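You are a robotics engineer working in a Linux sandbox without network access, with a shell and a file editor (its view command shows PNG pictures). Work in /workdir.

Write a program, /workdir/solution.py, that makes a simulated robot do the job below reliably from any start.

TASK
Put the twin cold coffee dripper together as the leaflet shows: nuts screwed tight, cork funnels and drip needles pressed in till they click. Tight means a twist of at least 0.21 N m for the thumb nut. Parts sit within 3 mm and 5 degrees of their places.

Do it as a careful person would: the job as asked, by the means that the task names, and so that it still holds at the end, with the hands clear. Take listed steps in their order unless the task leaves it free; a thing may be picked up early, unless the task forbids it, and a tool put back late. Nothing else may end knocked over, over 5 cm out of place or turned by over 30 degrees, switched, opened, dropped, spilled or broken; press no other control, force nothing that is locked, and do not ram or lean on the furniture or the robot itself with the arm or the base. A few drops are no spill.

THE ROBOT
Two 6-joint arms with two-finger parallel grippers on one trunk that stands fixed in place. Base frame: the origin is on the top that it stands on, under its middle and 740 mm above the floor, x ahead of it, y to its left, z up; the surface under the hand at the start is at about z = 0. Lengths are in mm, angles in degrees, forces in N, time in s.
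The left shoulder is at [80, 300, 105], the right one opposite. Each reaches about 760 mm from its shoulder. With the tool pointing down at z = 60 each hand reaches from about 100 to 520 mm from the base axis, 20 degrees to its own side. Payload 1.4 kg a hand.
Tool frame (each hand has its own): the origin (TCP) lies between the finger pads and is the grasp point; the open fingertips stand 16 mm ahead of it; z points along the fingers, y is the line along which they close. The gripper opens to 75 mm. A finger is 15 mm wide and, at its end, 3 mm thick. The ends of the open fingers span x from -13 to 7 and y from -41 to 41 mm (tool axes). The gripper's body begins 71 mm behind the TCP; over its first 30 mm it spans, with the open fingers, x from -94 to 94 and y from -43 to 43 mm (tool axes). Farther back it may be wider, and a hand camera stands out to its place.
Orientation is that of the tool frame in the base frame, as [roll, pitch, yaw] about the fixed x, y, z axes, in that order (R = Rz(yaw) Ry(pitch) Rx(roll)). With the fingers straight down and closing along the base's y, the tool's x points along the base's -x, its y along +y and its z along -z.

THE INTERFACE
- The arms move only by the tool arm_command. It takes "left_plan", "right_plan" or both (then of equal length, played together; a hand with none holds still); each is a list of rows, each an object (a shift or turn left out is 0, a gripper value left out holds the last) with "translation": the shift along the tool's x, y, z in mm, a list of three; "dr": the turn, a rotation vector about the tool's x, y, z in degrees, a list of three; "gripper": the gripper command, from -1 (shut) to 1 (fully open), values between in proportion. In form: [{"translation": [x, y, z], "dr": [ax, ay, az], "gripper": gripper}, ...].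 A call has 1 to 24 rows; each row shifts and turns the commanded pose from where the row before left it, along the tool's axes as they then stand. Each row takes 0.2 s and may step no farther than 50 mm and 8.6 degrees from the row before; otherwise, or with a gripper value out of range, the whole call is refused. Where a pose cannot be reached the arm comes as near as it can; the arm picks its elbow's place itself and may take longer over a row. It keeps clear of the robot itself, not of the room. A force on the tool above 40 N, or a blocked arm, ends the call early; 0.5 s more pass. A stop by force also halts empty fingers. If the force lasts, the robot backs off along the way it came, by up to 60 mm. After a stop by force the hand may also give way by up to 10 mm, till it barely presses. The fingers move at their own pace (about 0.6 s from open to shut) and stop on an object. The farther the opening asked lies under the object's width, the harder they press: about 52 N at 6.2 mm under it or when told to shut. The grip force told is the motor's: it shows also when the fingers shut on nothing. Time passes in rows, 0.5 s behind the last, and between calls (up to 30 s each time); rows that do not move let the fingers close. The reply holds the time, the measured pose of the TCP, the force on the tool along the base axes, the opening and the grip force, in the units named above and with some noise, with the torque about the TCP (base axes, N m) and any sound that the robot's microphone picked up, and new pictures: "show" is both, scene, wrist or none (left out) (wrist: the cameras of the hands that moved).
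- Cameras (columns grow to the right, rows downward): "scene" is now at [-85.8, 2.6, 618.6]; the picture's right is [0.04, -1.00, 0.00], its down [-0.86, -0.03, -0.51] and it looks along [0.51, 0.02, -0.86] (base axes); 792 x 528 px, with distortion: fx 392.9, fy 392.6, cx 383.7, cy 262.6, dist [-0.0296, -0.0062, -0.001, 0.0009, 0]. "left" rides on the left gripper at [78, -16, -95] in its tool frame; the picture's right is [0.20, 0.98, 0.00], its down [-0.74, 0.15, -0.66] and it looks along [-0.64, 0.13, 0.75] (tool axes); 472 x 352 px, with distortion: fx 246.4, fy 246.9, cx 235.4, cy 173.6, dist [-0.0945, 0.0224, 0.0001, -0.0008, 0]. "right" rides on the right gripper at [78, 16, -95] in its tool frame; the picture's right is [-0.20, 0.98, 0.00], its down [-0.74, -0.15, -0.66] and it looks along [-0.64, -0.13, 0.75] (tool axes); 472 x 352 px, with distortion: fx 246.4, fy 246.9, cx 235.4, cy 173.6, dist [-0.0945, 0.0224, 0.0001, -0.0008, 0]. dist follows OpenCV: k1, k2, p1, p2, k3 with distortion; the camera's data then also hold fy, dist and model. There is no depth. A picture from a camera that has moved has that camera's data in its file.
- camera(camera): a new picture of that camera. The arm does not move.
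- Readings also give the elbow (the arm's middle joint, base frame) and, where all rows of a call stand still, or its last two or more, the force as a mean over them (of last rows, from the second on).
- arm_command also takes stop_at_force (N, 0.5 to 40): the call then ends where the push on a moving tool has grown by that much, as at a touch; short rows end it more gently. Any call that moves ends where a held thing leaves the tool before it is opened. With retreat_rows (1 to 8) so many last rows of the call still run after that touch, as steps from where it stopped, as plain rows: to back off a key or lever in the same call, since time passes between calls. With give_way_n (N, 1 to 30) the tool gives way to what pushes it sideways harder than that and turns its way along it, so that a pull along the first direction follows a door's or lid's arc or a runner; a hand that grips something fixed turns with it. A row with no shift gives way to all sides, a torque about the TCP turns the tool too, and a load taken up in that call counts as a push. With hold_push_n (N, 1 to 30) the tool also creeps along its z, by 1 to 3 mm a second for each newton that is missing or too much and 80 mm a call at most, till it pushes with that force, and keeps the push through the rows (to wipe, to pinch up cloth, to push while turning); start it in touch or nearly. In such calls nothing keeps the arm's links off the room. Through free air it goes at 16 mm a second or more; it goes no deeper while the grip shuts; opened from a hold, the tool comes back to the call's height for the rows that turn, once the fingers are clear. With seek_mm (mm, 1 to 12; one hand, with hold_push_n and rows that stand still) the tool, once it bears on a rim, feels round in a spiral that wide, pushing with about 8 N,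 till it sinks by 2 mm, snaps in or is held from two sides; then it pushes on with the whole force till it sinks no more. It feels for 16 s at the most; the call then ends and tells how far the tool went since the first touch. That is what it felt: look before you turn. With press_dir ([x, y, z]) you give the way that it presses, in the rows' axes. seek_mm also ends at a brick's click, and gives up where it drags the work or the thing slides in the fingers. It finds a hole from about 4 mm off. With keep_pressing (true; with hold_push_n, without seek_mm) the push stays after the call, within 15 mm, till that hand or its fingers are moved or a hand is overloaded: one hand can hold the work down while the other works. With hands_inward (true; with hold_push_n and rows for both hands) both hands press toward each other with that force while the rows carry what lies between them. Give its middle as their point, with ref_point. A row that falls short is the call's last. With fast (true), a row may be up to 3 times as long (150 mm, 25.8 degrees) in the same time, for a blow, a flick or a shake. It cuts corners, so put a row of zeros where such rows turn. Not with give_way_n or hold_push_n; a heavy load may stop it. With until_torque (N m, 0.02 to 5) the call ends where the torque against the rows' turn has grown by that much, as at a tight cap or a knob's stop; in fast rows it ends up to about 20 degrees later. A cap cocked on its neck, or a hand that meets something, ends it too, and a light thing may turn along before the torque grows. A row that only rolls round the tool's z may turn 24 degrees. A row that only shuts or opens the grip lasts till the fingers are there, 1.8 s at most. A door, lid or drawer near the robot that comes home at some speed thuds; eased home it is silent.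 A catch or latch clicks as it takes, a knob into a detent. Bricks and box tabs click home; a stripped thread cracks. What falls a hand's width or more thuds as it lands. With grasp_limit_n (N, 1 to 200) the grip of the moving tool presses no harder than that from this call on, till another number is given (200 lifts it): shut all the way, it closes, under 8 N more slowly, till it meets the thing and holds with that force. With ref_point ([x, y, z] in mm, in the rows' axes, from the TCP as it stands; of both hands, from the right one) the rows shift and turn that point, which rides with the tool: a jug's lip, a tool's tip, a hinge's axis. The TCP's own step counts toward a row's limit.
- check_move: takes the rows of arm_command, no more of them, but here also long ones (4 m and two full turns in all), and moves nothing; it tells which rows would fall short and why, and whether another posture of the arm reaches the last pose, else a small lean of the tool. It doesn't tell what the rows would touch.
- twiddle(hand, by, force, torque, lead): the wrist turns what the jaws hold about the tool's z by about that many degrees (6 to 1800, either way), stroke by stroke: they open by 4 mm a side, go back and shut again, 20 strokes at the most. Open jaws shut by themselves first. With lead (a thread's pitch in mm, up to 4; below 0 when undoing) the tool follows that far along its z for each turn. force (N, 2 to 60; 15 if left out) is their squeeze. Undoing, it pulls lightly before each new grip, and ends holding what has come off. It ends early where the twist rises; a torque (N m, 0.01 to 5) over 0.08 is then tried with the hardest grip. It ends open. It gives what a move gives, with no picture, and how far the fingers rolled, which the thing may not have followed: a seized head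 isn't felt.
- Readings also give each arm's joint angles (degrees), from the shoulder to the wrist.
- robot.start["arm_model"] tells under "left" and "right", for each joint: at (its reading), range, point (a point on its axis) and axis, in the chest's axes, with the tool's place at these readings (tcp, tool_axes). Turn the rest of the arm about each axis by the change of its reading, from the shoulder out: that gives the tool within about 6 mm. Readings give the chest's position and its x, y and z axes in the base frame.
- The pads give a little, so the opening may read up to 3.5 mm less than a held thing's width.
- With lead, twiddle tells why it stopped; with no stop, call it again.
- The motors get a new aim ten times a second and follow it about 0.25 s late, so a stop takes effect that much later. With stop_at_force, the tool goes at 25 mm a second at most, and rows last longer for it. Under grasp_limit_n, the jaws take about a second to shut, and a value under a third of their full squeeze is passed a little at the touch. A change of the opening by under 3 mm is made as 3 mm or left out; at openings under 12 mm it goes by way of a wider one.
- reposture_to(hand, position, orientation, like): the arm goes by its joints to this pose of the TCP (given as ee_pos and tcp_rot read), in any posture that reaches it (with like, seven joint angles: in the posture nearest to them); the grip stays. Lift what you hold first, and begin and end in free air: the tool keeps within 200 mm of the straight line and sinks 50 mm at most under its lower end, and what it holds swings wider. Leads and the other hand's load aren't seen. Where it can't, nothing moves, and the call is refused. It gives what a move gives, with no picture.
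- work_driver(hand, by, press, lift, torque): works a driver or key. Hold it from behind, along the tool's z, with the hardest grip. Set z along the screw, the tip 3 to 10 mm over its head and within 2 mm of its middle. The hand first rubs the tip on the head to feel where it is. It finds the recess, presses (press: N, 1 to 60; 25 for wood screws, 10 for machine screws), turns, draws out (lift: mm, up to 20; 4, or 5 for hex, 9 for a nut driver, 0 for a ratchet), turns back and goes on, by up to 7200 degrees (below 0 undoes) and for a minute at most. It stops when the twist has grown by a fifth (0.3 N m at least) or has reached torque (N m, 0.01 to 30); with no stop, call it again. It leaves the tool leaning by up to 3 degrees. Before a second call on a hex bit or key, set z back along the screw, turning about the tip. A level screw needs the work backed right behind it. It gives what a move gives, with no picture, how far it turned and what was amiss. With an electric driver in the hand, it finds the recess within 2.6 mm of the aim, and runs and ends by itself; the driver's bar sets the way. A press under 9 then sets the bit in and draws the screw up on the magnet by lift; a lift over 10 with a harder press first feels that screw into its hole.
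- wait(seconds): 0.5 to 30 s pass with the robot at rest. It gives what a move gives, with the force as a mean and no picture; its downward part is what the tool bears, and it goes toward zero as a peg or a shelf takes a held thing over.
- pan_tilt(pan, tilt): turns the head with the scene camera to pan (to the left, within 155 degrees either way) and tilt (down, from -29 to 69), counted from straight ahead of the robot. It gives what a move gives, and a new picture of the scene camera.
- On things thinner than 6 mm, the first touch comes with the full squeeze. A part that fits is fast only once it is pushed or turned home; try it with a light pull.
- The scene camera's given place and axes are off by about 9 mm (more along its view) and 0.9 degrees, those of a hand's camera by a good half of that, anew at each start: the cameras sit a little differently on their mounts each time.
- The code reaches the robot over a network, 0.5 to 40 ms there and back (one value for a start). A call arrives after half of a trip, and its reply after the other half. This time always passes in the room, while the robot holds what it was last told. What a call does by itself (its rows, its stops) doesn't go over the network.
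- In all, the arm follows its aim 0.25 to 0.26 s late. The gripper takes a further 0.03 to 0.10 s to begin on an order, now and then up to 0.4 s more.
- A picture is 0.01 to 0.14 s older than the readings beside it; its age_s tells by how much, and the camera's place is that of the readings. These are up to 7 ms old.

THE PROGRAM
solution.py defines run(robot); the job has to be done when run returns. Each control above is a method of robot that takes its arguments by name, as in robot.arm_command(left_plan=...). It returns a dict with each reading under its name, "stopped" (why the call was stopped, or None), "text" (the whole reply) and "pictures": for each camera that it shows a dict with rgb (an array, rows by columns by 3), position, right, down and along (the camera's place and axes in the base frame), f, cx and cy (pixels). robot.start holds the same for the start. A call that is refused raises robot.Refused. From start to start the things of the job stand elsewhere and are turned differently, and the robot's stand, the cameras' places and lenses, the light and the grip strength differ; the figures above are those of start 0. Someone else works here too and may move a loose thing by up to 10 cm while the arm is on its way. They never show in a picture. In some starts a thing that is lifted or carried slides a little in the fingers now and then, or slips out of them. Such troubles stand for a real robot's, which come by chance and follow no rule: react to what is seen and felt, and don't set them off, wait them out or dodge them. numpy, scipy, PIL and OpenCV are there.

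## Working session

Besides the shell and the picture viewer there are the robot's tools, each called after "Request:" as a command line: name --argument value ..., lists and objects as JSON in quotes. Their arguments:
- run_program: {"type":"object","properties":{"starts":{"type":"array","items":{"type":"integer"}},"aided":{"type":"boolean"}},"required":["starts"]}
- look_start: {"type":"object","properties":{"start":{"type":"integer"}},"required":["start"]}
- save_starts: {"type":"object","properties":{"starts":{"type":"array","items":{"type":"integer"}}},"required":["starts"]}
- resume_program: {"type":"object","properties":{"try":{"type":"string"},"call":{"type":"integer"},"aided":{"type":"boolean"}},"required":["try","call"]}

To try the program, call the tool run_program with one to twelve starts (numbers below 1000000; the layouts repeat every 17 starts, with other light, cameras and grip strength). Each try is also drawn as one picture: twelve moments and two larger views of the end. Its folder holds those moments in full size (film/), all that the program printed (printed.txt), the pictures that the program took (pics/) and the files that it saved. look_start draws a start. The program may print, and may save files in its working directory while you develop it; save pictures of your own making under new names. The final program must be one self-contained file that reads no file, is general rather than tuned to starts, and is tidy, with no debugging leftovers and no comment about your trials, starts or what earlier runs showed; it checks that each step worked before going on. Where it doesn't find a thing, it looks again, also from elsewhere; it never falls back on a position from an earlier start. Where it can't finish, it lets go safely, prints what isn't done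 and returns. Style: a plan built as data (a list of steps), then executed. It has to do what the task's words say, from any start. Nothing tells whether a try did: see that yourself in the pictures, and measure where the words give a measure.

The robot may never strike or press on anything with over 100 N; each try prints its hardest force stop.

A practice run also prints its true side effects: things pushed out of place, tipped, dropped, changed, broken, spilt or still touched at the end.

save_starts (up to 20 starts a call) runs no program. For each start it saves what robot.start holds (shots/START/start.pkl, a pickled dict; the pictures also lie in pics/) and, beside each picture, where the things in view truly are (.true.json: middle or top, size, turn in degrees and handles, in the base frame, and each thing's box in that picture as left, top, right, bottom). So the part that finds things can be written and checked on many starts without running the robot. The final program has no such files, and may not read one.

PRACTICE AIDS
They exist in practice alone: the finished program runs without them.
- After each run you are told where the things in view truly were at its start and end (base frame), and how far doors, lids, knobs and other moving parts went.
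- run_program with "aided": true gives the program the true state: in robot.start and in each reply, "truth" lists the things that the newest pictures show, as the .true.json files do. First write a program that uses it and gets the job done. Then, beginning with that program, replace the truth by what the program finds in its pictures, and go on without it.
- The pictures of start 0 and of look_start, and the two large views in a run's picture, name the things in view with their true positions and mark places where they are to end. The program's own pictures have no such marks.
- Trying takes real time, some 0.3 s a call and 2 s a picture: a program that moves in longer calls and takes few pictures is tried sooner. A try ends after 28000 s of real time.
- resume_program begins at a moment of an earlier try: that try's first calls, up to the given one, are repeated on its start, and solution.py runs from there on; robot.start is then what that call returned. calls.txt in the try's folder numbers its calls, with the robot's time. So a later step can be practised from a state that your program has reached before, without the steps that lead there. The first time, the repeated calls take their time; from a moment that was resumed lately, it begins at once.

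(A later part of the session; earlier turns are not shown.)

```bash
cd /workdir; cat src/d_arm.py src/i_workplace.py | head -c 29900
```

```text
# ---------------------------------------------------------------------------
# The arms
# ---------------------------------------------------------------------------
class Trouble(Exception):
    """A step did not go as planned."""


class DeadEnd(Trouble):
    """A step cannot be done, and trying it again would not help."""


FULL_OPENING = 75.0
JOINT_LEVER = np.radians([450, 450, 400, 260, 200, 100])  # mm that the hand moves for a degree
JOINT_FLEX = np.array([0, 0.06, 0.04, 0.7, 0.7, 0])  # degrees per N m that the motors do not see
TRAVEL_POSTURE = np.array([0.0, -30.0, 90.0, 78.0, 0.0, 0.0])

# The left hand's camera and fingers in its tool frame; the right hand is their mirror image.
CAMERA_MOUNT = shift(77.85, -16.15, -95.2)
CAMERA_MOUNT[:3, :3] = Rotation.from_matrix([[0.2028, -0.7388, -0.6426], [0.9792, 0.1535, 0.1326], [0, -0.6561, 0.7546]]).as_matrix()
FINGER_HULL = np.array([[5.5, 0, 16.5], [5.5, 3, 16.5], [5.7, 7.7, -12], [6, 25, -52], [6, 25, -74], [-60, 25, -64],
                        [-60, 3, -46], [-8.5, 3, 12.5], [-8.5, 0, 12.5], [-60, 0, -46], [-60, 0, -64], [6, 0, -64]])
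FINGER_OUTLINES = {
    -1: [[(5.4, -2.8, 16.15), (5.7, -7.65, -11.8), (5.85, -25.2, -54.2), (6.1, -25, -62.1), (-59.7, -24.8, -62.4)],
         [(5.4, -2.8, 16.15), (3.8, -0.3, 17.5), (-9.3, 0.3, 10.6), (-60, -3.1, -46.2)]],
    1: [[(4.5, 0.3, 15.85), (5.2, 3, 16.2), (5.5, 7.7, -11.5), (4.9, 23.8, -48.5), (3.5, 25.4, -73.85)],
        [(4.5, 0.3, 15.85), (-6.7, -0.4, 13.7), (-52.1, 2, -37.55)],
        [(6.7, -34.7, -64.4), (7.15, -22.8, -64.4)], [(-2.2, -35.5, -64.3), (-20, -35.3, -63.9)]],
}
LINK_BALLS = {
    1: [(0, 0, z, 46) for z in (0, 40, 80, 125, 170, 215, 264)],
    2: [(-40, 0, 40, 44)] + [(-60, 0, z, 36) for z in (85, 125, 165, 205)],
    3: [(0, 0, 0, 42), (0, 0, 40, 42)],
    5: [(0, 0, 0, 42), (0, 0, 40, 40)],
}
HAND_BALLS = [(x, y, -82, 21) for x in (-76, -44, -12) for y in (-26, 0, 26)]


def polyline(corners, spacing):
    return np.vstack([segment(a, b, spacing) for a, b in zip(corners, corners[1:])])


@dataclass(eq=False)
class Fingers:
    """The outline of a hand's own fingers, as a thing that edges can be fitted to."""
    lines: np.ndarray
    pose: np.ndarray
    foot = np.zeros(3)

    def edges(self, eye, spacing):
        return apply(self.pose, self.lines[:, :3]), self.lines[:, 3:] @ self.pose[:3, :3].T


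class Arm:
    """One arm: where its hand truly is, given what the motors read, and how to move it."""

    # Joint offsets, shift and tilt of the arm's foot, joint flex beyond the usual, shift of the hand.
    ERROR_SPREAD = np.array([0.5, 0.5, 0.5, 4, 4, 4, 8, 8, 5, 0.4, 0.4, 0.4, 0.04, 0.04, 0.3, 0.3, 3, 3, 3])

    def __init__(self, robot, name):
        self.robot, self.name, self.side = robot, name, SIDES[name]
        self.mount = np.diag([1.0, self.side, 1.0, 1.0]) @ CAMERA_MOUNT @ np.diag([self.side, 1.0, 1.0, 1.0])
        self.errors = np.zeros(len(self.ERROR_SPREAD))
        self.load = None
        self.hold = None  # how the load is held
        self.grip = None  # pose of the load in the tool frame
        self.bias = np.zeros(6)  # by how much the aim has to lead for the joints to arrive
        self.clicked = False
        self.shunned = []  # postures at which something went wrong
        self.read(robot.start)
        self.aim = self.joints

    # -- where the hand is --------------------------------------------------

    def read(self, reply):
        tool = shift(*reply[f"{self.name}_ee_pos"])
        tool[:3, :3] = Rotation.from_euler("xyz", reply[f"{self.name}_tcp_rot"], degrees=True).as_matrix()
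        self.joints = inverse_kinematics(tool, self.side, slack=np.inf)
        self.opening = reply[f"{self.name}_grip_width"]
        self.twist = reply[f"{self.name}_moment"][Z]
        self.reply = reply
        self.clicked |= "snap" in str(reply.get("heard"))
        if self.load:
            self.load.pose = self.tool() @ self.grip
        return reply

    def footing(self):
        return nudge(self.errors[6:12], np.array([LINKS[0][0, 3], self.side * ARM_SPACING, 0]))

    def camera(self, joints):
        return self.tool(joints) @ self.mount

    def misreading(self, joints):
        """By how much the joints truly stand beyond their readings."""
        return self.errors[:6] + (JOINT_FLEX + np.r_[0, self.errors[12:16], 0]) * weight_torques(joints)

    def links(self, joints):
        footing = self.footing()
        links = [footing @ pose for pose in link_poses(joints + self.misreading(joints), self.side)]
        return links[:6] + [links[6] @ shift(*self.errors[16:])]

    def tool(self, joints=None):
        return self.links(self.joints if joints is None else joints)[-1]

    def joints_for(self, tool):
        joints = inverse_kinematics(inv(self.footing()) @ tool @ shift(*-self.errors[16:]), self.side)
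        return joints - self.misreading(joints - self.misreading(joints))

    def leaning_out(self, tools, angles, pivot):
        """Tool poses turned about a point of the tool, so that the fingers point further away from the arm's foot."""
        wrist = (tools @ inv(WRIST_TO_TCP))[..., :3, 3]
        outward = turn(Z, np.degrees(np.arctan2(wrist[..., 1] - self.side * ARM_SPACING, wrist[..., 0] - LINKS[0][0, 3])))
        about = tools @ shift(*pivot)
        about[..., :3, :3] = (outward @ turn(Y, -angles) @ inv(outward) @ about)[..., :3, :3]
        return about @ inv(shift(*pivot))

    def eased(self, tools, most, pivot):
        """Tool poses leaning out by as much as keeps the wrist off its stop."""
        excess = np.nan_to_num(self.joints_for(tools)[..., 3]) - (JOINT_RANGE[3, 1] - 3)
        return self.leaning_out(tools, np.clip(excess, 0, most), pivot)

    def jacobian(self, joints, point):
        """For a degree of each joint, the shift (mm) of a point of the tool and the tool's turn (degrees)."""
        *links, tool = self.links(joints)
        axes = np.stack([link[..., :3, axis] for link, axis in zip(links, JOINT_AXES)], -2)
        levers = np.stack([(tool @ shift(*point) - link)[..., :3, 3] for link in links], -2)
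        return np.concatenate([np.radians(np.cross(axes, levers)), axes], -1)

    def give(self, joints, point):
        """By how much the joints' aim has to lead for a point of the tool to press down with one newton."""
        return -np.degrees(self.jacobian(joints, point)[..., 2]) * (1 / JOINT_STIFFNESS + JOINT_FLEX / 1000)

    def finger_points(self, corners, sign, opening):
        return (np.asarray(corners, float) + [0, sign * opening / 2, 0]) * [1, self.side, 1]

    def body_balls(self):
        """Balls (x, y, z, radius) that cover the whole arm as it stands."""
        links, hand = self.links(self.joints), self.hand_balls(self.opening)
        parts = [(links[link], np.array(balls, float)) for link, balls in LINK_BALLS.items()] + [(links[6], hand[hand[:, 3] > 0])]
        parts.append((links[6], np.array([(x, y, z, 30) for x, z in ((-5, -8), (-20, -45)) for y in (-35, 35)], float)))
        parts.append((links[0], np.array([(0, 0, 25, 44), (8, 0, 65, 48)], float)))
        return np.vstack([np.c_[apply(pose, balls[:, :3]), balls[:, 3]] for pose, balls in parts])

    def hand_balls(self, opening):
        """Balls (x, y, z, radius) in the tool frame that cover the gripper and its camera."""
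        outline = np.vstack([FINGER_HULL, polyline([*FINGER_HULL, FINGER_HULL[0]], 7)[:, :3]])
        fingers = np.vstack([self.finger_points(outline * [1, sign, 1], sign, opening) for sign in (1, -1)])
        stalk = np.linspace(self.mount[:3, 3], [0, 0, -110], 5)
        return np.vstack([np.c_[fingers, np.zeros(len(fingers))], HAND_BALLS, np.c_[stalk, [16, 9, 9, 9, 9]]])

    # -- pictures -------------------------------------------------------------

    def view(self, reply=None):
        """The hand camera's picture, from the given reply or newly taken, with the fingers masked."""
        reply = reply or self.robot.camera(camera=self.name)
        view = View(reply["pictures"][self.name], self)
        view.pose = self.mount
        for sign in (1, -1):
            view.mask_hull(self.finger_points(FINGER_HULL * [1, sign, 1], sign, self.opening), 2)
        view.mask_hull(np.array([(x, y, z) for x in (-70, 7) for y in (-60, 60) for z in (-70, -74)], float), 3)
        view.screen = (shift(x=-8) @ self.mount)[X]
        view.reading, view.pose = self.joints, self.camera(self.joints)
        return view

    def find_camera_mount(self, reply):
        """Fit the camera's place on the hand to the outline of the open fingers; tells whether that worked."""
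        lines = np.vstack([polyline(self.finger_points(corners, sign, self.opening), 2.0)
                           for sign, outlines in FINGER_OUTLINES.items() for corners in outlines])
        view, fingers = View(reply["pictures"][self.name]), Fingers(lines, np.eye(4))
        view.pose = self.mount
        align([view], [fingers], [], self.mount, [5, 5, 5, 0.4, 0.4, 0.4], (4, 3, 2, 2, 1.5, 1.5), search=True)
        found = view.agreement(fingers, [])[0] > 0.75
        if found:
            self.mount = inv(fingers.pose) @ self.mount
        return found

    # -- moving ---------------------------------------------------------------

    def follow(self, waypoints, opening=None, rest=1, pace=1.0, **options):
        """Send the joints' aim through the waypoints. Returns the last reply."""
        aims = [self.aim]
        for waypoint in within_range(waypoints):
            start, count = aims[-1], 1
            while not fits_rows(link_poses(np.linspace(start, waypoint, count + 1), self.side)[-1], pace):
                count += 1 + count // 8
            aims += list(np.linspace(start, waypoint, count + 1)[1:])
        return self.send(aims[1:] + [aims[-1]] * rest, {} if opening is None else {0: opening}, **options)

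    def send(self, aims, openings, show="none", **options):
        """Send one row for each aim of the joints; openings maps the number of a row to the opening asked from there on."""
        aims = within_range(aims)
        poses = link_poses(np.array([self.aim, *aims]), self.side)[-1]
        steps = inv(poses[:-1]) @ poses[1:]
        rows = [{"translation": step[:3, 3].tolist(), "dr": spin.tolist()} for step, spin in zip(steps, rotation_vector(steps))]
        for number, opening in openings.items():
            rows[number]["gripper"] = float(np.clip(2 * opening / FULL_OPENING - 1, -1, 1))
        for first in range(0, len(rows), 24):
            last = min(first + 24, len(rows))
            reply = self.command(rows[first:last], show=show if last == len(rows) else "none", **options)
            self.aim = aims[last - 1]
        return reply

    def command(self, rows, **options):
        try:
            reply = self.read(self.robot.arm_command(**{f"{self.name}_plan": rows}, **options))
        except self.robot.Refused as refusal:
            raise Trouble(f"the {self.name} arm refused to move: {refusal}") from refusal
        if "out of reach" in reply["text"]:
            self.shunned.append(self.joints)
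            raise Trouble(f"the {self.name} arm fell short")
        if reply["stopped"]:
            raise Trouble(f"the {self.name} arm was {reply['stopped']}")
        return reply

    def resync(self, joints=None):
        """Give the arm an absolute aim, which rows alone cannot."""
        joints = self.joints if joints is None else joints
        pose = link_poses(joints, self.side)[-1]
        angles = Rotation.from_matrix(pose[:3, :3]).as_euler("xyz", degrees=True)
        try:
            self.read(self.robot.reposture_to(hand=self.name, position=pose[:3, 3].tolist(), orientation=angles.tolist(),
                                              like=self.reply[f"{self.name}_joint angles"]))
            self.aim = joints
        except self.robot.Refused:
            self.aim = self.joints

    def glide(self, tools, rest=0, **options):
        """Move through nearby tool poses, one row each."""
        joints = self.joints_for(np.array(tools))
        if joint_margin(joints).min() < -3:
            raise Trouble(f"the {self.name} arm does not reach there")
        return self.follow(joints + self.bias, rest=rest, **options)

    def learn_bias(self, tool, gain):
        self.bias = np.clip(self.bias + gain * (self.joints_for(tool) - self.joints), -3, 3)

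    def settle(self, tool, tolerance=1.5):
        """Creep up on a tool pose in free air."""
        for _ in range(3):
            error = self.tool()[:3, 3] - tool[:3, 3]
            DEV("settle", error, self.reply[f"{self.name}_contact_force"])
            if norm(error / [1, 1, 1.5]) < tolerance:
                return
            if error[2] > 8:
                self.shunned.append(self.joints)
                raise Trouble(f"the {self.name} hand has come down on something")
            self.learn_bias(tool, 0.8)
            self.glide([tool])


class Head:
    """The scene camera on its mast."""

    ERROR_SPREAD = np.array([6, 6, 8, 0.5, 0.5, 0.5])  # shift and tilt of the camera on its mount

    def __init__(self, robot, arms):
        self.robot, self.arms = robot, arms
        self.errors = np.zeros(6)

    def camera(self, told):
        return told @ nudge(self.errors)

    def view(self, reply):
        view = View(reply["pictures"]["scene"], self)
        view.pose = self.camera(view.reading)
        for arm in self.arms:
            view.mask_balls(arm.body_balls() + [0, 0, 0, 8])
        return view

    def look(self, pan, tilt=55.0):
        return self.view(self.robot.pan_tilt(pan=float(np.clip(pan, -80, 80)), tilt=tilt))


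def within_range(joints):
    return np.clip(joints, JOINT_RANGE[:, 0] + 0.3, JOINT_RANGE[:, 1] - 0.3)


def fits_rows(poses, pace):
    steps = inv(poses[:-1]) @ poses[1:]
    return norm(steps[:, :3, 3], axis=1).max() <= 45 * pace and norm(rotation_vector(steps), axis=1).max() <= 8 * pace


# ---------------------------------------------------------------------------
# Keeping clear of things
# ---------------------------------------------------------------------------
ROBOT_BODY = [Thing("mast", standing(-40, 0), Shape([Round(52, 0, 700)]))] + [
    Thing("arm foot", standing(60, side * ARM_SPACING), Shape([Round(50, 0, 130), Block(36, 100, 0, 6)])) for side in (1, -1)]
KEEP_OUT = [Thing("mast", standing(-20, 0), Shape([Round(60, 0, 700)]))] + [  # the body as the robot guards it
    Thing("arm foot", standing(66, side * ARM_SPACING), Shape([Round(56, 0, 110), Block(40, 115, 0, 55)])) for side in (1, -1)]
PARKED = {side: np.array([135.0 * side, 20.0, 55.0, 75.0, 0.0, 0.0]) for side in (1, -1)}
PARKED_ARMS = {side: Thing("upper arm", link_poses(PARKED[side], side)[1], Shape([Round(48, 0, 290)])) for side in (1, -1)}
SELF_GAP = 12.0  # the robot refuses to come nearer than this to its own upper arm
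CLOSE_BONUS = 8.0
THINGS, BODY, CLUTTER, HAND_HEIGHT, LOAD_HEIGHT = range(5)  # the gaps that a Clearance tells
TRAVEL_ROOM = np.array([28.0, 22.0, 28.0, 112.0, 112.0])  # high enough to pass over any loose part


def gaps(points, radii, obstacles):
    """For each of a stack of point sets, the smallest gap to the obstacles, up to 60 mm."""
    gap = np.full(len(points), 60.0)
    for thing in obstacles:
        near = thing.near(points, 60 + radii)
        if near.any():
            distance = np.full(near.shape, np.inf)
            distance[near] = thing.distance(points[near])
            gap = np.minimum(gap, (distance - radii).min(1))
    return gap


class Clearance:
    """Tells how far an arm in given postures, with what it carries, stays from everything else.

    The hand is meant to come close to the things in `close`, so its gaps to those count for more.
    The cargo, given as points in the tool frame, is not checked against its mates.
    """

    def __init__(self, arm, obstacles, clutter, opening, cargo=None, close=(), mates=()):
        self.arm, self.clutter, self.close, self.mates = arm, [clutter], list(close), mates
        self.obstacles = [thing for thing in obstacles if thing not in close and thing is not arm.load]
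        self.hand, self.cargo = arm.hand_balls(opening), cargo

    def __call__(self, joints):
        flat = np.reshape(joints, (-1, 6))
        usable = joint_margin(flat) > -1
        found = np.full((len(flat), len(TRAVEL_ROOM)), -999.0)
        if usable.any():
            found[usable] = self.smallest_gaps(self.arm.links(flat[usable]))
        for posture in self.arm.shunned:
            found[:, BODY] = np.fmin(found[:, BODY], travel(flat, posture) / 2 - 15)
        return found.reshape(np.shape(joints)[:-1] + found.shape[1:])

    def smallest_gaps(self, links):
        def carried(*parts):
            points = [balls[:, :3] @ links[link][:, :3, :3].transpose(0, 2, 1) + links[link][:, None, :3, 3] for link, balls in parts]
            return np.concatenate(points, 1), np.concatenate([balls[:, 3] for link, balls in parts])

        def lowest(points, radii):
            return (points[..., 2] - radii).min(1)

        limbs = [(link, np.array(balls, float)) for link, balls in LINK_BALLS.items()]
        held = [] if self.cargo is None else [(6, np.c_[self.cargo, np.zeros(len(self.cargo))])]
        arm, hand, front = carried((1, limbs[0][1][2:]), *limbs[1:]), carried((6, self.hand)), carried((6, self.hand), *held)
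        things = [gaps(*hand, self.obstacles), gaps(*hand, self.close) + CLOSE_BONUS, gaps(*arm, self.obstacles + self.close)]
        if held:
            things.append(gaps(*carried(*held), [thing for thing in self.obstacles + self.close if thing not in self.mates]))
        along, offset = links[1][:, None, :3, 2], front[0] - links[1][:, None, :3, 3]
        beside = offset - along * np.clip((offset * along).sum(-1, keepdims=True), 0, LINKS[2][2, 3])
        body = KEEP_OUT + [PARKED_ARMS[-self.arm.side]]
        own = [(norm(beside, axis=-1) - front[1]).min(1) - LINK_BALLS[1][0][3] - SELF_GAP,
               gaps(*front, body), gaps(*carried(*limbs[1:]), body), gaps(*arm, KEEP_OUT[:1])]
        return np.c_[np.min(things, 0), np.min(own, 0), np.minimum(gaps(*front, self.clutter), gaps(*arm, self.clutter)),
                     np.minimum(lowest(*hand), lowest(*carried(*limbs[1:]))), lowest(*front)]


def travel(a, b):
    return norm((np.asarray(a) - b) * JOINT_LEVER, axis=-1)


def find_route(start, goal, clearance, room=TRAVEL_ROOM):
    """Waypoints from one posture to another that keep room around the arm, less near both ends."""
    start_gaps, goal_gaps = clearance(np.array([start, goal])) - 1.5

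    def roomy(path):
        near_ends = np.minimum(start_gaps + 0.12 * travel(path, start)[:, None], goal_gaps + 0.12 * travel(path, goal)[:, None])
        return (clearance(path) >= np.minimum(room, near_ends)).all()

    def free(a, b):
        path = np.linspace(a, b, int(travel(a, b) / 14) + 3)
        return all(roomy(path[k::3]) for k in range(3))

    if free(start, goal):
        return [goal]
    random = np.random.default_rng(0)
    raised = [np.r_[end[0], TRAVEL_POSTURE[1:]] for end in (start, goal)]
    vias = [end + share * (high - end) for share in (0.25, 0.5, 1.0) for end, high in zip((start, goal), raised)]
    vias[4:4] = [(start + goal) / 2 + share * ((raised[0] + raised[1]) - (start + goal)) / 2 for share in (0.3, 0.6)]
    trees = [[[start]], [[goal]]]
    for attempt in range(250):
        if attempt < len(vias):
            via = vias[attempt]
        else:
            ends = random.permutation([start, goal, *raised])
            via = ends[0] + random.uniform(0, 0.7) * (ends[1] - ends[0]) + random.normal(0, [12, 10, 10, 12, 10, 15])
        if not roomy(via[None]):
            continue
        branches = []
        for tree in trees:
            nearest = sorted(tree, key=lambda branch: travel(branch[-1], via) + 40 * len(branch))[:3]
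            branch = next((branch for branch in nearest if free(branch[-1], via)), None)
            if branch:
                tree.append(branch + [via])
                branches.append(branch)
        if len(branches) == 2:
            return (branches[0] + [via] + branches[1][::-1])[1:]
    if room[THINGS] > 15:
        return find_route(start, goal, clearance, room - 9)
    raise Trouble("there is no free way for the arm")


# ---------------------------------------------------------------------------
# Getting about, and looking around
# ---------------------------------------------------------------------------
CAMERA_DOUBT = [2, 2, 2, 0.3, 0.3, 0.3]  # how far off a calibrated camera may still be


class Workplace:
    """The robot at its table. One arm works at a time; the other is parked behind its shoulder."""

    def __init__(self, robot):
        self.robot, self.world = robot, World()
        self.arms = [Arm(robot, name) for name in SIDES]
        self.head = Head(robot, self.arms)

    @property
    def arm(self):
        return self.arms[0]

    def use(self, arm):
        if arm is not self.arm:
            self.park()
            self.arms.reverse()

    def park(self):
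        self.go(PARKED[self.arm.side], rest=0)

    def clearance(self, arm, opening=FULL_OPENING):
        cargo = apply(arm.grip, arm.load.shape.surface) if arm.load else None
        return Clearance(arm, self.world.things, self.world.clutter, arm.opening if arm.load else max(opening, arm.opening), cargo)

    def go(self, posture, opening=None, **options):
        """Take the arm to a posture by a free way, halting briefly at each corner."""
        route = find_route(self.arm.aim, posture, self.clearance(self.arm, opening or 0))
        DEV("route", len(route), posture)
        self.arm.bias = np.zeros(6)
        return self.arm.follow(np.repeat(route, 2, 0)[:-1], opening, **options)

    def go_and_look(self, posture, opening=None):
        return self.arm.view(self.go(posture, opening, rest=2, show="wrist"))

    def viewpoint(self, arm, target, distance, postures=(), eyes=()):
        """The best posture from which a hand's camera sees a place, and its merit; unlike some postures, and away from some eyes."""
        grids = np.meshgrid(np.arange(0, 360, 20.0), [20.0, 35.0, 50.0, 65.0, 80.0], np.arange(0, 360, 30.0))
        azimuth, elevation, roll = (grid.ravel() for grid in grids)
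        clearance, sights = self.clearance(arm), shift(*target) @ turn(Z, azimuth) @ turn(Y, 90 + elevation)
        for further in (0, 50, 100):
            cameras = sights @ shift(z=-distance - further) @ turn(Z, roll) @ turn(X, -15)
            joints = arm.joints_for(cameras @ inv(arm.mount))
            merits = 0.5 * elevation - 0.03 * travel(joints, arm.aim) - 0.2 * further
            if len(postures):
                merits += 0.6 * np.min([np.minimum(norm((joints - other)[:, 3:], axis=1), 70) for other in postures], 0)
            if len(eyes):
                merits += 70 * np.min([np.minimum(norm(sights[:, :3, 2] - (target - eye) / norm(target - eye), axis=1), 0.8) for eye in eyes], 0)
            usable = np.flatnonzero((joint_margin(joints) > 4) & (elevation > 30 - 0.1 * target[2]))
            for k in usable[np.argsort(-merits[usable])]:
                hidden = any(thing.hides(target[None], cameras[k, :3, 3])[0] for thing in self.world.things + ROBOT_BODY
                             if thing.distance(target) > 0)
                if not hidden and (clearance(joints[k]) > TRAVEL_ROOM + 15).all():
                    return merits[k], joints[k]
        return NO_MERIT, None

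    def look_at(self, target, distance, earlier=()):
        """A picture of a place by the hand that is better placed for it, from another side than earlier ones; None where there is none."""
        options = [(*self.viewpoint(arm, target, distance, eyes=[view.eye for view in earlier]), arm) for arm in self.arms]
        merit, posture, arm = max(options, key=lambda option: option[0] + 12 * (option[2] is self.arm))
        if posture is not None:
            self.use(arm)
            return self.go_and_look(posture, FULL_OPENING)

    def look_from_head(self, target):
        self.park()
        view = self.head.look(np.degrees(np.arctan2(target[1], target[0] + 40)))
        locate_camera(view, self.world.things, self.world.base.foot, CAMERA_DOUBT)
        return view

    def survey(self):
        """Find out where things are, and where the hands and cameras truly are."""
        world = self.world
        for arm in self.arms:
            mounted = arm.find_camera_mount(self.robot.start)
            arm.resync()
            arm.follow([np.r_[arm.aim[0], TRAVEL_POSTURE[1:]], np.r_[90 * arm.side, TRAVEL_POSTURE[1:]], PARKED[arm.side]], FULL_OPENING)
            if not mounted:
                arm.find_camera_mount(self.robot.camera(camera=arm.name))
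        pan, tilt = self.robot.start["head pan, tilt"]
        views = [self.head.look(pan + aside, tilt) for aside in (0, -35, 35)]
        overview = next((view for view in views if world.find_fixtures(view)), None)
        if overview is None:
            raise Trouble("the base, the shelf and the racks are not all to be seen")
        world.find_missing(overview)
        fit_together([overview], world.things, [self.head], (3, 2, 1.5))
        for view in views:
            if view is not overview:
                view.pose = self.head.camera(view.reading)
                locate_camera(view, world.things, world.base.foot, CAMERA_DOUBT)
                world.find_missing(view)
        world.overviews = views
        world.map_clutter()
        DEV("view", "overview", overview, world.things, world.things)
        close_ups = []
        for arm in sorted(self.arms, key=lambda arm: arm.side * world.base.foot[1]):
            self.use(arm)
            close_ups += self.calibration_views()
        fit_together([overview] + close_ups, world.things, [self.head, *self.arms], (4, 3, 2, 2, 1.5, 1.5))
        for view in views:
            if view is not overview:
                locate_camera(view, world.things, world.base.foot, CAMERA_DOUBT)
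        for view in close_ups:
            DEV("view", "calibration", view, world.things, world.things)
            world.find_missing(view)
        self.search(views + close_ups)
        world.map_clutter()
        DEV("world", self)

    def calibration_views(self):
        """Calibrate the arm at work on three views of the base from different sides."""
        arm, things, target = self.arm, self.world.things, self.world.base.foot + 20 * UP
        views, tried = [], []
        for distance in (340, 300, 260, 320, 280, 340):
            _, posture = self.viewpoint(arm, target, distance, tried)
            if posture is None:
                continue
            tried.append(posture)
            view = self.go_and_look(posture)
            locate_camera(view, things, target, [9, 9, 6, 1.5, 1.5, 1.5] if views else [26, 26, 14, 4, 4, 4])
            DEV("calibration", arm.name, overall_agreement(view, things, things))
            if overall_agreement(view, things, things) > 0.3:
                views.append(view)
                calibrate(arm, views)
            if len(views) == 3:
                return views
        raise Trouble(f"the {arm.name} hand's camera does not make out the base")

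    def search(self, views=()):
        """Look around for the missing parts; if one has been lost, there first, and also for fallen ones."""
        world, views, tried, doubted = self.world, list(views), [], []
        for number in range(16):
            missing = world.missing(SEATS)
            if not missing:
                break
            if world.lost_at is not None and number == 1:
                view = self.look_from_head(world.lost_at)
            else:
                place = world.lost_at if world.lost_at is not None and number == 0 else world.next_look(missing, views, tried)
                tried.append(np.r_[place[:2], world.level_at(place) + 15])
                DEV("search", missing, tried[-1])
                view = self.look_at(tried[-1], 230, views[-2:])
            if view:
                views.append(view)
                world.find_missing(view)
                DEV("view", "search", view, world.things, world.things)
                for kind in world.missing(SEATS) if world.lost_at is not None else ():
                    self.follow_up(world.find_fallen(view, kind), doubted)
        world.searched = True

    def follow_up(self, finds, doubted):
        """Examine the likeliest of some finds that have not been doubted before, and keep the first that is borne out."""
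        for _ in range(2):
            find = next((find for find in finds if all(norm(find.middle - place) > 20 for place in doubted)), None)
            if find:
                doubted.append(find.middle)
                seen = self.examine(find)
                if seen:
                    return self.world.things.append(seen)

    def examine(self, thing):
        """A copy of a part as pictures from two sides show it; None if they do not bear it out."""
        others, views = [other for other in self.world.things if other is not thing], []
        top = np.r_[thing.middle[:2], apply(thing.pose, thing.shape.surface)[:, 2].max() - 2]
        for _ in range(2):
            view = self.look_at(top, 150 + 0.6 * thing.shape.extent, views)
            if view:
                locate_camera(view, others, top, CAMERA_DOUBT)
                views.append(view)
        if not views:
            raise Trouble(f"neither hand's camera gets a view of the {thing.kind}")
        seen = fit_freely(views, thing, others)
        credit = overall_credit(views, seen, others)
        DEV("examined", thing.kind, thing.middle, seen.middle, tilt_of(seen.pose), credit)
        DEV("truth", self.arm, seen)
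        [DEV("view", "examine", view, [seen], others) for view in views]
        return seen if credit > 0.85 * sure(thing.kind) else None
```

```bash
cd /workdir; cat src/g_grasping.py src/h_plan.py src/b_shapes.py src/z_main.py
```

```text
# ---------------------------------------------------------------------------
# Choosing the arm, and the way it holds a part
# ---------------------------------------------------------------------------
ANY_TURN = tuple(range(-180, 180, 10))
HALF_TURN = (0, 180)


@dataclass(frozen=True)
class Hold:
    """How the fingers take a kind of part."""
    height: float  # of the pads on the part
    depth: float  # of that place beyond the TCP
    width: float
    opening: float  # before and after the grip
    lift: float  # how far the part comes straight up from where it lay
    leans: tuple  # of the fingers against the part's axis, the best first
    proof: float = np.inf  # how much of a picture has to speak for it before the part counts as slid
    turns: tuple = ANY_TURN  # about its axis, that leave the part the same
    heading: float = 0.0
    cant: float = 0.0  # by how much the part may hang askew above its place
    aside: float = -1.5  # of the pads' place along the tool's x

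    @property
    def pads(self):
        return np.array([self.aside, 0.0, self.depth])

    def grasp(self, lean):
        """The tool's pose in the part's frame."""
        return tool_pose((0, 0, self.height), self.heading, lean) @ shift(*-self.pads)


HOLDS = {
    "flask": Hold(60, 4, 53.5, 75, 30, (15, 22, 8, 30, 38, 45, 52), 14),
    "cork": Hold(12, 10, 54.5, 75, 25, (10, 4, 16, 22), 7),
    "leg": Hold(90, 4, 15.5, 40, 22, (18, 14, 22, 10, 26, 30, 36), 4, HALF_TURN),
    "shelf": Hold(5, 10, 57.5, 75, 25, (25, 30, 20, 15, 10, 35), 15, HALF_TURN, heading=90, cant=8),
    "nut": Hold(11, 10, 26.5, 46, 25, (22, 16, 28, 10), 9),
    "cup": Hold(56, 4, 53.5, 75, 30, (28, 22, 35, 16, 42, 50), 8),
    "filter": Hold(54, 9, 11, 34, 25, (35, 28, 42, 22, 50, 56), 5),
    "tank": Hold(62, 4, 55.5, 75, 25, (35, 42, 28, 50, 56), 22),
    "needle": Hold(81, 9, 11, 34, 30, (50, 46, 54, 58, 62, 66), 7),
    "lid": Hold(13, 10, 54.5, 75, 25, (42, 39, 45, 36), 8),
    "lying leg": Hold(75, 11, 55, 75, 22, (), turns=HALF_TURN, heading=90),
    "cork's top": Hold(17, 16.5, 26, 26, 18, (10, 4, 16, 22, 28), aside=4.5),  # the fingertips stand on it
}


def staging_leans(source, target):
    """Leans for moving a part to a handier place, which share out between both ends by how much it is tilted there."""
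    middle = round((tilt_of(source) + tilt_of(target)) / 2)
    return tuple(dict.fromkeys(sign * (middle + more) for more in (10, 0, 5, 15, 20, -5, -10, 30, 38, 46, 54) for sign in (1, -1)))


def raised(pose, height):
    return shift(z=height) @ pose


@dataclass(frozen=True, eq=False)
class Berth:
    """A pose at which a part is taken or left, and what surrounds it there."""
    kind: str
    hold: Hold
    pose: np.ndarray
    lift: float  # how far the way up from there is straight
    obstacles: list
    clutter: Clutter
    close: list = ()  # things that the fingers are meant to come close to, the part itself first
    mates: list = None  # things that the part may touch as it is put there; None where it is only taken
    force: float = 0.0  # with which it is pressed home
    choices: dict = field(default_factory=dict, init=False)  # by arm and lean

    def way_up(self, arm, grasps):
        """Postures that lead up from here: straight up by the lift, then back along the fingers to a height for travelling."""
        hold = self.hold
        heights = np.linspace(0, self.lift, int(self.lift / 9) + 2)
        straight = [arm.eased(raised(self.pose @ grasps, height), hold.cant * (height > 0), hold.pads) for height in heights]
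        hanging = max(hold.height * self.pose[2, 2], 30 * (tilt_of(self.pose) > 45))
        end = np.full(grasps.shape[:-2] + (6,), np.nan)
        for extra in (0, 10, -10, 20, -20, 30):
            high = arm.leaning_out(straight[-1], extra, hold.pads)
            back = np.maximum(TRAVEL_ROOM[LOAD_HEIGHT] + hanging - high[..., 2, 3], 25) / np.maximum(-high[..., 2, 2], 0.5)
            high[..., :3, 3] -= back[..., None] * high[..., :3, 2]
            joints = arm.joints_for(high)
            end = np.where((np.isnan(end[..., 0]) & (joint_margin(joints) > 3))[..., None], joints, end)
        postures = arm.joints_for(np.array(straight))
        return np.stack([*postures, *np.linspace(postures[-1], end, SLANT_STEPS + 1)[1:]], -2)

    def merits(self, arm, grasps):
        """How good each of some grasps, which differ by a turn about the part's axis, is; far below zero where it will not do."""
        ways = self.way_up(arm, grasps)
        pressing = ways[:, 0] + self.force * arm.give(ways[:, 0], self.hold.pads)
        margin = np.minimum(joint_margin(ways).min(1), joint_margin(pressing))
        uneven = np.abs((self.pose @ grasps)[:, Z, Y])  # one finger is lower than the other
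        merits, usable = np.full(len(ways), -999.0), (margin > 2) & (uneven < 0.55)
        if usable.any():
            cargo = None if self.mates is None else apply(inv(grasps[0]), SHAPES[self.kind].surface)
            samples = ways[usable][:, [0, -SLANT_STEPS - 1, -4, -1]]
            clearance = Clearance(arm, self.obstacles, self.clutter, self.hold.opening, cargo, self.close, self.mates or ())
            things, body, room, height, _ = clearance(samples).min(1).T
            gap = np.minimum(things, height + CLOSE_BONUS)
            awkward = np.abs(samples[:, 0, 4:]) @ [0.04, 0.03] + 25 * uneven[usable]
            merits[usable] = (np.minimum(margin[usable], 8) + np.minimum(gap, 14) + 0.5 * np.minimum(body - 20, 0) + 0.3 * np.minimum(room, 25)
                              + 0.8 * np.minimum(room, 0) - awkward - 500 * ((gap < 4) | (body < -7) | (room < -50)))
        return merits

    def best(self, arm, grasp):
        """The best way for an arm to turn a grasp about the part's axis: its merit, and the turned grasp."""
        grasps = turn(Z, np.array(self.hold.turns, float)) @ grasp
        merits = self.merits(arm, grasps)
        return merits.max(), grasps[merits.argmax()]

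    def choice(self, arm, lean):
        if (arm, lean) not in self.choices:
            self.choices[arm, lean] = self.best(arm, self.hold.grasp(lean))
        return self.choices[arm, lean]

    def as_source(self):
        return replace(self, hold=HOLDS[self.kind] if tilt_of(self.pose) < 45 else self.hold, mates=None)


@dataclass(frozen=True)
class Carry:
    """One way to take a part so that it can be brought to another berth."""
    merit: float
    source: Berth = None
    target: Berth = None
    arm: Arm = None
    grasp: np.ndarray = None


SLANT_STEPS = 5
FULL_MERIT, NO_MERIT = 29.5, -100.0  # of a berth that leaves nothing to be desired, and of one that will not do
GOOD_MERIT = 10.0  # of a carry that needs no stop on the way


def best_carry(sources, target, arms, staging=False):
    """The best way to bring one of the parts to the target, preferring the first arm; it has no arm where there is none."""
    leans = staging_leans(sources[0].pose, target.pose) if staging else target.hold.leans
    options = sorted(((0.4 if staging else 1.4) * number + 3 * rank, rank, lean) for rank in range(len(arms)) for number, lean in enumerate(leans))
    best = Carry(NO_MERIT)
    for cost, rank, lean in options:
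        for source in sources if 2 * FULL_MERIT - cost > best.merit + 2 else ():
            merit, grasp = source.choice(arms[rank], lean)
            if merit + FULL_MERIT - cost > best.merit + 2:
                merit += target.choice(arms[rank], lean)[0] - cost
                best = max(best, Carry(merit, source, target, arms[rank], grasp), key=lambda carry: carry.merit)
    return best


# ---------------------------------------------------------------------------
# The plan
# ---------------------------------------------------------------------------
@dataclass(frozen=True)
class Seat:
    """Where a kind of part goes, with heights counted from the table or, for the way in, from the seat."""
    places: tuple  # distances to the left of the base's middle
    height: float
    rims: tuple  # where the part meets the rims that it has to pass
    holder: str  # the part that it moves with
    play: float  # by how much it may stand off there
    beside: tuple = ()  # kinds of parts that the fingers come close to
    pecks: int = 7  # tries at a rim before it is taken anew
    shove: float = 3.0  # N that may help it past a rim
    lead: float = 0.0  # by how much the hand's camera sees the place too near
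    stop: float = 0.0  # where the fingers let go
    rest: float = 0.0  # where it then stays till it is fastened
    fastening: str = None  # the action that fastens it
    handle: str = None  # how it is held for that, if not as it is carried


STATIONS, POSTS = (STATION, -STATION), (POST, -POST)
STUD_HEIGHT = 130.0  # of the middle of a leg's stud over its foot
SEATS = {
    "flask": Seat(STATIONS, 19, (5,), "base", 0.8, shove=4, lead=0.7),
    "cork": Seat(STATIONS, 83.5, (7.5,), "flask", 0.3, ("flask",), stop=6, rest=6.5, fastening="press", handle="cork's top"),
    "leg": Seat(POSTS, 8, (16,), "shelf", 0.6, shove=6, lead=1.8),
    "shelf": Seat((0.0,), 126, (26,), "base", 2.0, ("leg",), shove=4, lead=-1.0),
    "nut": Seat(POSTS, 136, (16,), "leg", 0.2, ("shelf", "leg"), stop=6, rest=6, fastening="tighten"),
    "cup": Seat(STATIONS, 118, (18,), "shelf", 0.6, ("nut", "shelf")),
    "filter": Seat(STATIONS, 140, (46,), "cup", 0.6, ("shelf", "cup"), lead=1.0),
    "tank": Seat(STATIONS, 179, (24, 7), "cup", 0.8, ("shelf", "filter", "cup")),
    "needle": Seat(STATIONS, 212, (62, 16), "tank", 0.3, ("cup", "tank"), pecks=20, shove=0, lead=0.5, rest=1, fastening="press"),
    "lid": Seat(STATIONS, 267, (34, 7.5), "tank", 0.4, ("needle", "tank"), stop=5),
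}


@dataclass(frozen=True)
class Step:
    action: str  # a method of Job
    kind: str
    place: float

    @property
    def key(self):
        return self.kind, self.place

    def __str__(self):
        side = "left " if self.place > 0 else "right " if self.place < 0 else ""
        return f"{self.action} the {side}{self.kind}"


def build_plan():
    """The steps in the order of the leaflet."""
    return [Step(action, kind, place) for kind, seat in SEATS.items() for place in seat.places for action in ("fit", seat.fastening) if action]


class Sighting:
    """The dripper as a hand's camera sees it, with each part standing off its holder as the picture tells."""

    ARM_SPREAD = np.array([2.5, 2.5, 2, 0.35, 0.35, 0.35])

    def __init__(self, world, view, step):
        self.world, self.key = world, step.key
        self.frame = shift(*world.seat(*self.key)[:3, 3])
        self.copies = {thing: copy(thing) for thing in world.things}
        self.parts = {key: thing for key, thing in world.fitted.items() if key[1] * step.place >= 0}
        self.fixtures = [thing for thing in world.things if thing.kind in ("base", "leg rack", "needle rack")]
        self.keys = list({*self.parts, self.key})
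        plays = [SEATS[key[0]].play * (1 if key in self.parts else 0.3) for key in self.keys]
        shown, scene = [self.copies[thing] for thing in self.fixtures + list(self.parts.values())], list(self.copies.values())
        start = align([view], shown, scene, self.frame, self.ARM_SPREAD, (4,), search=True)
        spread = np.r_[self.ARM_SPREAD, np.outer(plays, [1, 1, 0.15]).ravel()]
        pairs = [(view.suited_to(thing.kind), thing) for thing in shown]
        adjust(pairs, scene, self.assign, spread, (5, 4, 3, 2, 1.5), np.r_[start, np.zeros(3 * len(plays))])
        DEV("locate", difference(self.common, np.eye(4), self.frame[:3, 3]), overall_agreement(view, shown, scene), {key: offset[:2] for key, offset in self.offsets.items() if norm(offset) > 0.4})
        DEV("view", "seat", view, shown, scene)

    def assign(self, values):
        self.common = self.frame @ nudge(values[:6]) @ inv(self.frame)
        self.offsets = dict(zip(self.keys, values[6:].reshape(-1, 3)))
        for thing in self.fixtures:
            self.copies[thing].pose = self.common @ thing.pose
        for key, thing in self.parts.items():
            motion = self.motion(*key)
            if thing.kind == "leg":  # its foot stays in the slot
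                stud = thing.foot + STUD_HEIGHT * UP
                motion = nudge(np.r_[0, 0, 0, np.degrees(np.cross(UP, apply(motion, stud) - stud) / STUD_HEIGHT)], thing.foot)
            self.copies[thing].pose = self.common @ motion @ thing.pose

    def motion(self, kind, place):
        """How a part stands off from where it belongs on the base."""
        key = kind, place * (kind != "shelf")
        if key not in self.offsets:
            return np.eye(4)
        seat, (x, y, yaw) = self.world.seat(*key), self.offsets[key]
        return self.motion(SEATS[kind].holder, place) @ seat @ standing(x, y, 0, yaw) @ inv(seat)

    def seat(self):
        return self.common @ self.motion(*self.key) @ self.world.seat(*self.key)


# ---------------------------------------------------------------------------
# The shapes of the kit, each in its own frame with z = 0 at its foot
# ---------------------------------------------------------------------------
@dataclass(frozen=True)
class Round:
    """An upright cylinder or tube; a ring where bottom and top are equal."""
    radius: float
    bottom: float
    top: float
    bore: float = 0.0
    y: float = 0.0

    def lines(self, eye, spacing):
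        thin = self.bore and self.radius - self.bore < spacing  # the rim shows as one edge
        lines = []
        for radius, z in {(self.radius, self.bottom), (0 if thin else self.radius, self.top), (self.bore, self.top)}:
            if radius:
                a = np.linspace(0, 2 * np.pi, max(10, int(2 * np.pi * radius / spacing)), endpoint=False)
                lines.append(np.c_[radius * np.cos(a), self.y + radius * np.sin(a), 0 * a + z, -np.sin(a), np.cos(a), 0 * a])
        towards = np.arctan2(eye[1] - self.y, eye[0])
        half = np.arccos(min(1.0, self.radius / max(1e-6, np.hypot(eye[0], eye[1] - self.y))))
        for a in (towards - half, towards + half):
            x, y = self.radius * np.cos(a), self.y + self.radius * np.sin(a)
            lines.append(segment((x, y, self.bottom), (x, y, self.top), spacing))
        return lines

    def crossing(self, start, way, inset):
        """Where along start + t * way a ray is within the outline seen from above."""
        flat = start[:, :2] - [0, self.y]
        a, b = (way[:, :2] ** 2).sum(1), (flat * way[:, :2]).sum(1)
        root = np.sqrt(np.maximum(b * b - a * ((flat ** 2).sum(1) - (self.radius - inset) ** 2), 0))
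        return (-b - root) / a, (-b + root) / a

    def side_distance(self, points):
        radial = np.hypot(points[..., 0], points[..., 1] - self.y)
        return np.maximum(radial - self.radius, self.bore - radial) if self.bore else radial - self.radius


@dataclass(frozen=True)
class Block:
    """A box given by its half lengths; a rectangle where bottom and top are equal."""
    half_x: float
    half_y: float
    bottom: float
    top: float
    y: float = 0.0

    def lines(self, eye, spacing):
        corners = [(i * self.half_x, self.y + j * self.half_y) for i, j in ((1, 1), (-1, 1), (-1, -1), (1, -1))]
        lines = []
        for a, b in zip(corners, corners[1:] + corners[:1]):
            lines += [segment((*a, z), (*b, z), spacing) for z in {self.bottom, self.top}]
            lines.append(segment((*a, self.bottom), (*a, self.top), spacing))
        return lines

    def crossing(self, start, way, inset):
        flat, half = start[:, :2] - [0, self.y], np.array([self.half_x, self.half_y]) - inset
        a, b = (-half - flat) / way[:, :2], (half - flat) / way[:, :2]
        return np.minimum(a, b).max(1), np.maximum(a, b).min(1)

    def side_distance(self, points):
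        return corner_distance(np.abs(points[..., 0]) - self.half_x, np.abs(points[..., 1] - self.y) - self.half_y)


def segment(start, end, spacing):
    """Points along a straight edge, each followed by the edge's direction."""
    start, way = np.asarray(start, float), np.subtract(end, start)
    count = int(norm(way) / spacing)
    points = start + way * ((np.arange(count) + 0.5) / max(count, 1))[:, None]
    return np.c_[points, np.tile(way / max(norm(way), 1e-9), (count, 1))]


def corner_distance(a, b):
    return np.hypot(np.maximum(a, 0), np.maximum(b, 0)) + np.minimum(np.maximum(a, b), 0)


def both(shape):
    return [shape, replace(shape, y=-shape.y)]


class Shape:
    """Solids, and marks that only show as edges; surface points outline it for keeping clear."""

    def __init__(self, solids, marks=(), clear=False):
        self.solids, self.marks, self.clear = solids, marks, clear
        self.height = max(solid.top for solid in solids)
        eyes = [np.array([x, y, 0.0]) for x, y in ((1e4, 0), (0, 1e4))]
        points = np.vstack([line[:, :3] for solid in solids for eye in eyes for line in solid.lines(eye, 12)])
        self.surface = points[np.unique(np.round(points / 8), axis=0, return_index=True)[1]]
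        self.round = all(isinstance(solid, Round) for solid in solids)
        self.extent = norm(points, axis=1).max() + 12


STATION, POST = 50.0, 115.0  # distances of a flask and of a leg from the middle of the base
SHAPES = {
    "base": Shape([Block(55, 145, 0, 24)], both(Round(28.5, 24, 24, y=STATION)) + both(Block(28.5, 8.5, 24, 24, y=POST))),
    "leg rack": Shape([Block(37, 75, 0, 18)]),
    "needle rack": Shape([Block(15, 45, 0, 24)]),
    "shelf rest": Shape([Block(34, 112, 0, 12)]),
    "flask": Shape([Round(27, 0, 72)], clear=True),
    "cork": Shape([Round(28, 7.6, 16), Round(23, 0, 7.6)]),
    "leg": Shape([Block(27.6, 7.8, 0, 117.5), Round(2.8, 118, 144)]),
    "shelf": Shape([Block(29, 132, 0, 10)], both(Round(20, 10, 10, y=STATION)) + both(Round(4, 10, 10, y=POST))),
    "nut": Shape([Round(13.3, 0, 16)], [Round(3.1, 16, 16)]),
    "cup": Shape([Round(27, 18, 68, 23.6), Round(16.2, 0, 18)]),
    "filter": Shape([Round(23, 1, 2.6), Round(2.3, 3, 46), Round(6, 46.5, 60)]),
    "tank": Shape([Round(28, 7, 95), Round(22.5, 0, 7)], clear=True),
    "needle": Shape([Round(6, 68, 88), Round(3, 0, 68), Round(8, 16, 19)]),
    "lid": Shape([Round(28, 7.5, 16, 8), Round(23.6, 0, 7.5, 8)]),
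}


@dataclass(eq=False)
class Thing:
    kind: str
    pose: np.ndarray
    shape: Shape = None

    def __post_init__(self):
        self.shape = self.shape or SHAPES[self.kind]

    @property
    def foot(self):
        return self.pose[:3, 3]

    @property
    def middle(self):
        return apply(self.pose, UP * self.shape.height / 2)

    @property
    def upright(self):
        return tilt_of(self.pose) < 30

    @property
    def directed(self):
        """Whether it shows how the thing is turned on the table."""
        return not (self.shape.round and self.upright)

    def edges(self, eye, spacing):
        """Points on the edges that show from the eye, and the directions of the edges there."""
        local_eye = apply(inv(self.pose), eye)
        lines = np.vstack([line for piece in [*self.shape.solids, *self.shape.marks] for line in piece.lines(local_eye, spacing)])
        points, directions = apply(self.pose, lines[:, :3]), lines[:, 3:] @ self.pose[:3, :3].T
        shown = ~self.hides(points, eye)
        return points[shown], directions[shown]

    def near_sight(self, points, eye):
        """A quick test of whether the thing could stand between the eye and any of the points."""
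        way = points - eye
        share = np.clip(way @ (self.foot - eye) / (way * way).sum(1), 0, 1)
        return norm(eye + way * share[:, None] - self.foot, axis=1).min() < self.shape.extent

    def hides(self, points, eye, inset=0.3):
        start = apply(inv(self.pose), points)
        way = apply(inv(self.pose), eye) - start
        way[np.abs(way) < 1e-9] = 1e-9
        hidden = np.zeros(len(points), bool)
        for solid in self.shape.solids:
            a, b = (solid.bottom + inset - start[:, 2]) / way[:, 2], (solid.top - inset - start[:, 2]) / way[:, 2]
            enter, leave = solid.crossing(start, way, inset)
            hidden |= np.maximum(np.maximum(np.minimum(a, b), enter), 0) < np.minimum(np.minimum(np.maximum(a, b), leave), 1)
        return hidden

    def near(self, points, reach):
        return np.abs(points - self.foot).max(-1) < self.shape.extent + reach

    def distance(self, points):
        local = apply(inv(self.pose), points)
        height = local[..., 2]
        return np.min([corner_distance(s.side_distance(local), np.maximum(s.bottom - height, height - s.top)) for s in self.shape.solids], 0)


def run(robot):
    job, plan = Job(robot), build_plan()
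    try:
        job.survey()
        while plan:
            job.attempt(plan[0])
            plan.pop(0)
    except Exception as trouble:
        print(f"Stopped, because {trouble}. Not done: {', '.join(map(str, plan))}.")
    if job.world.clutter:
        job.withdraw()
```

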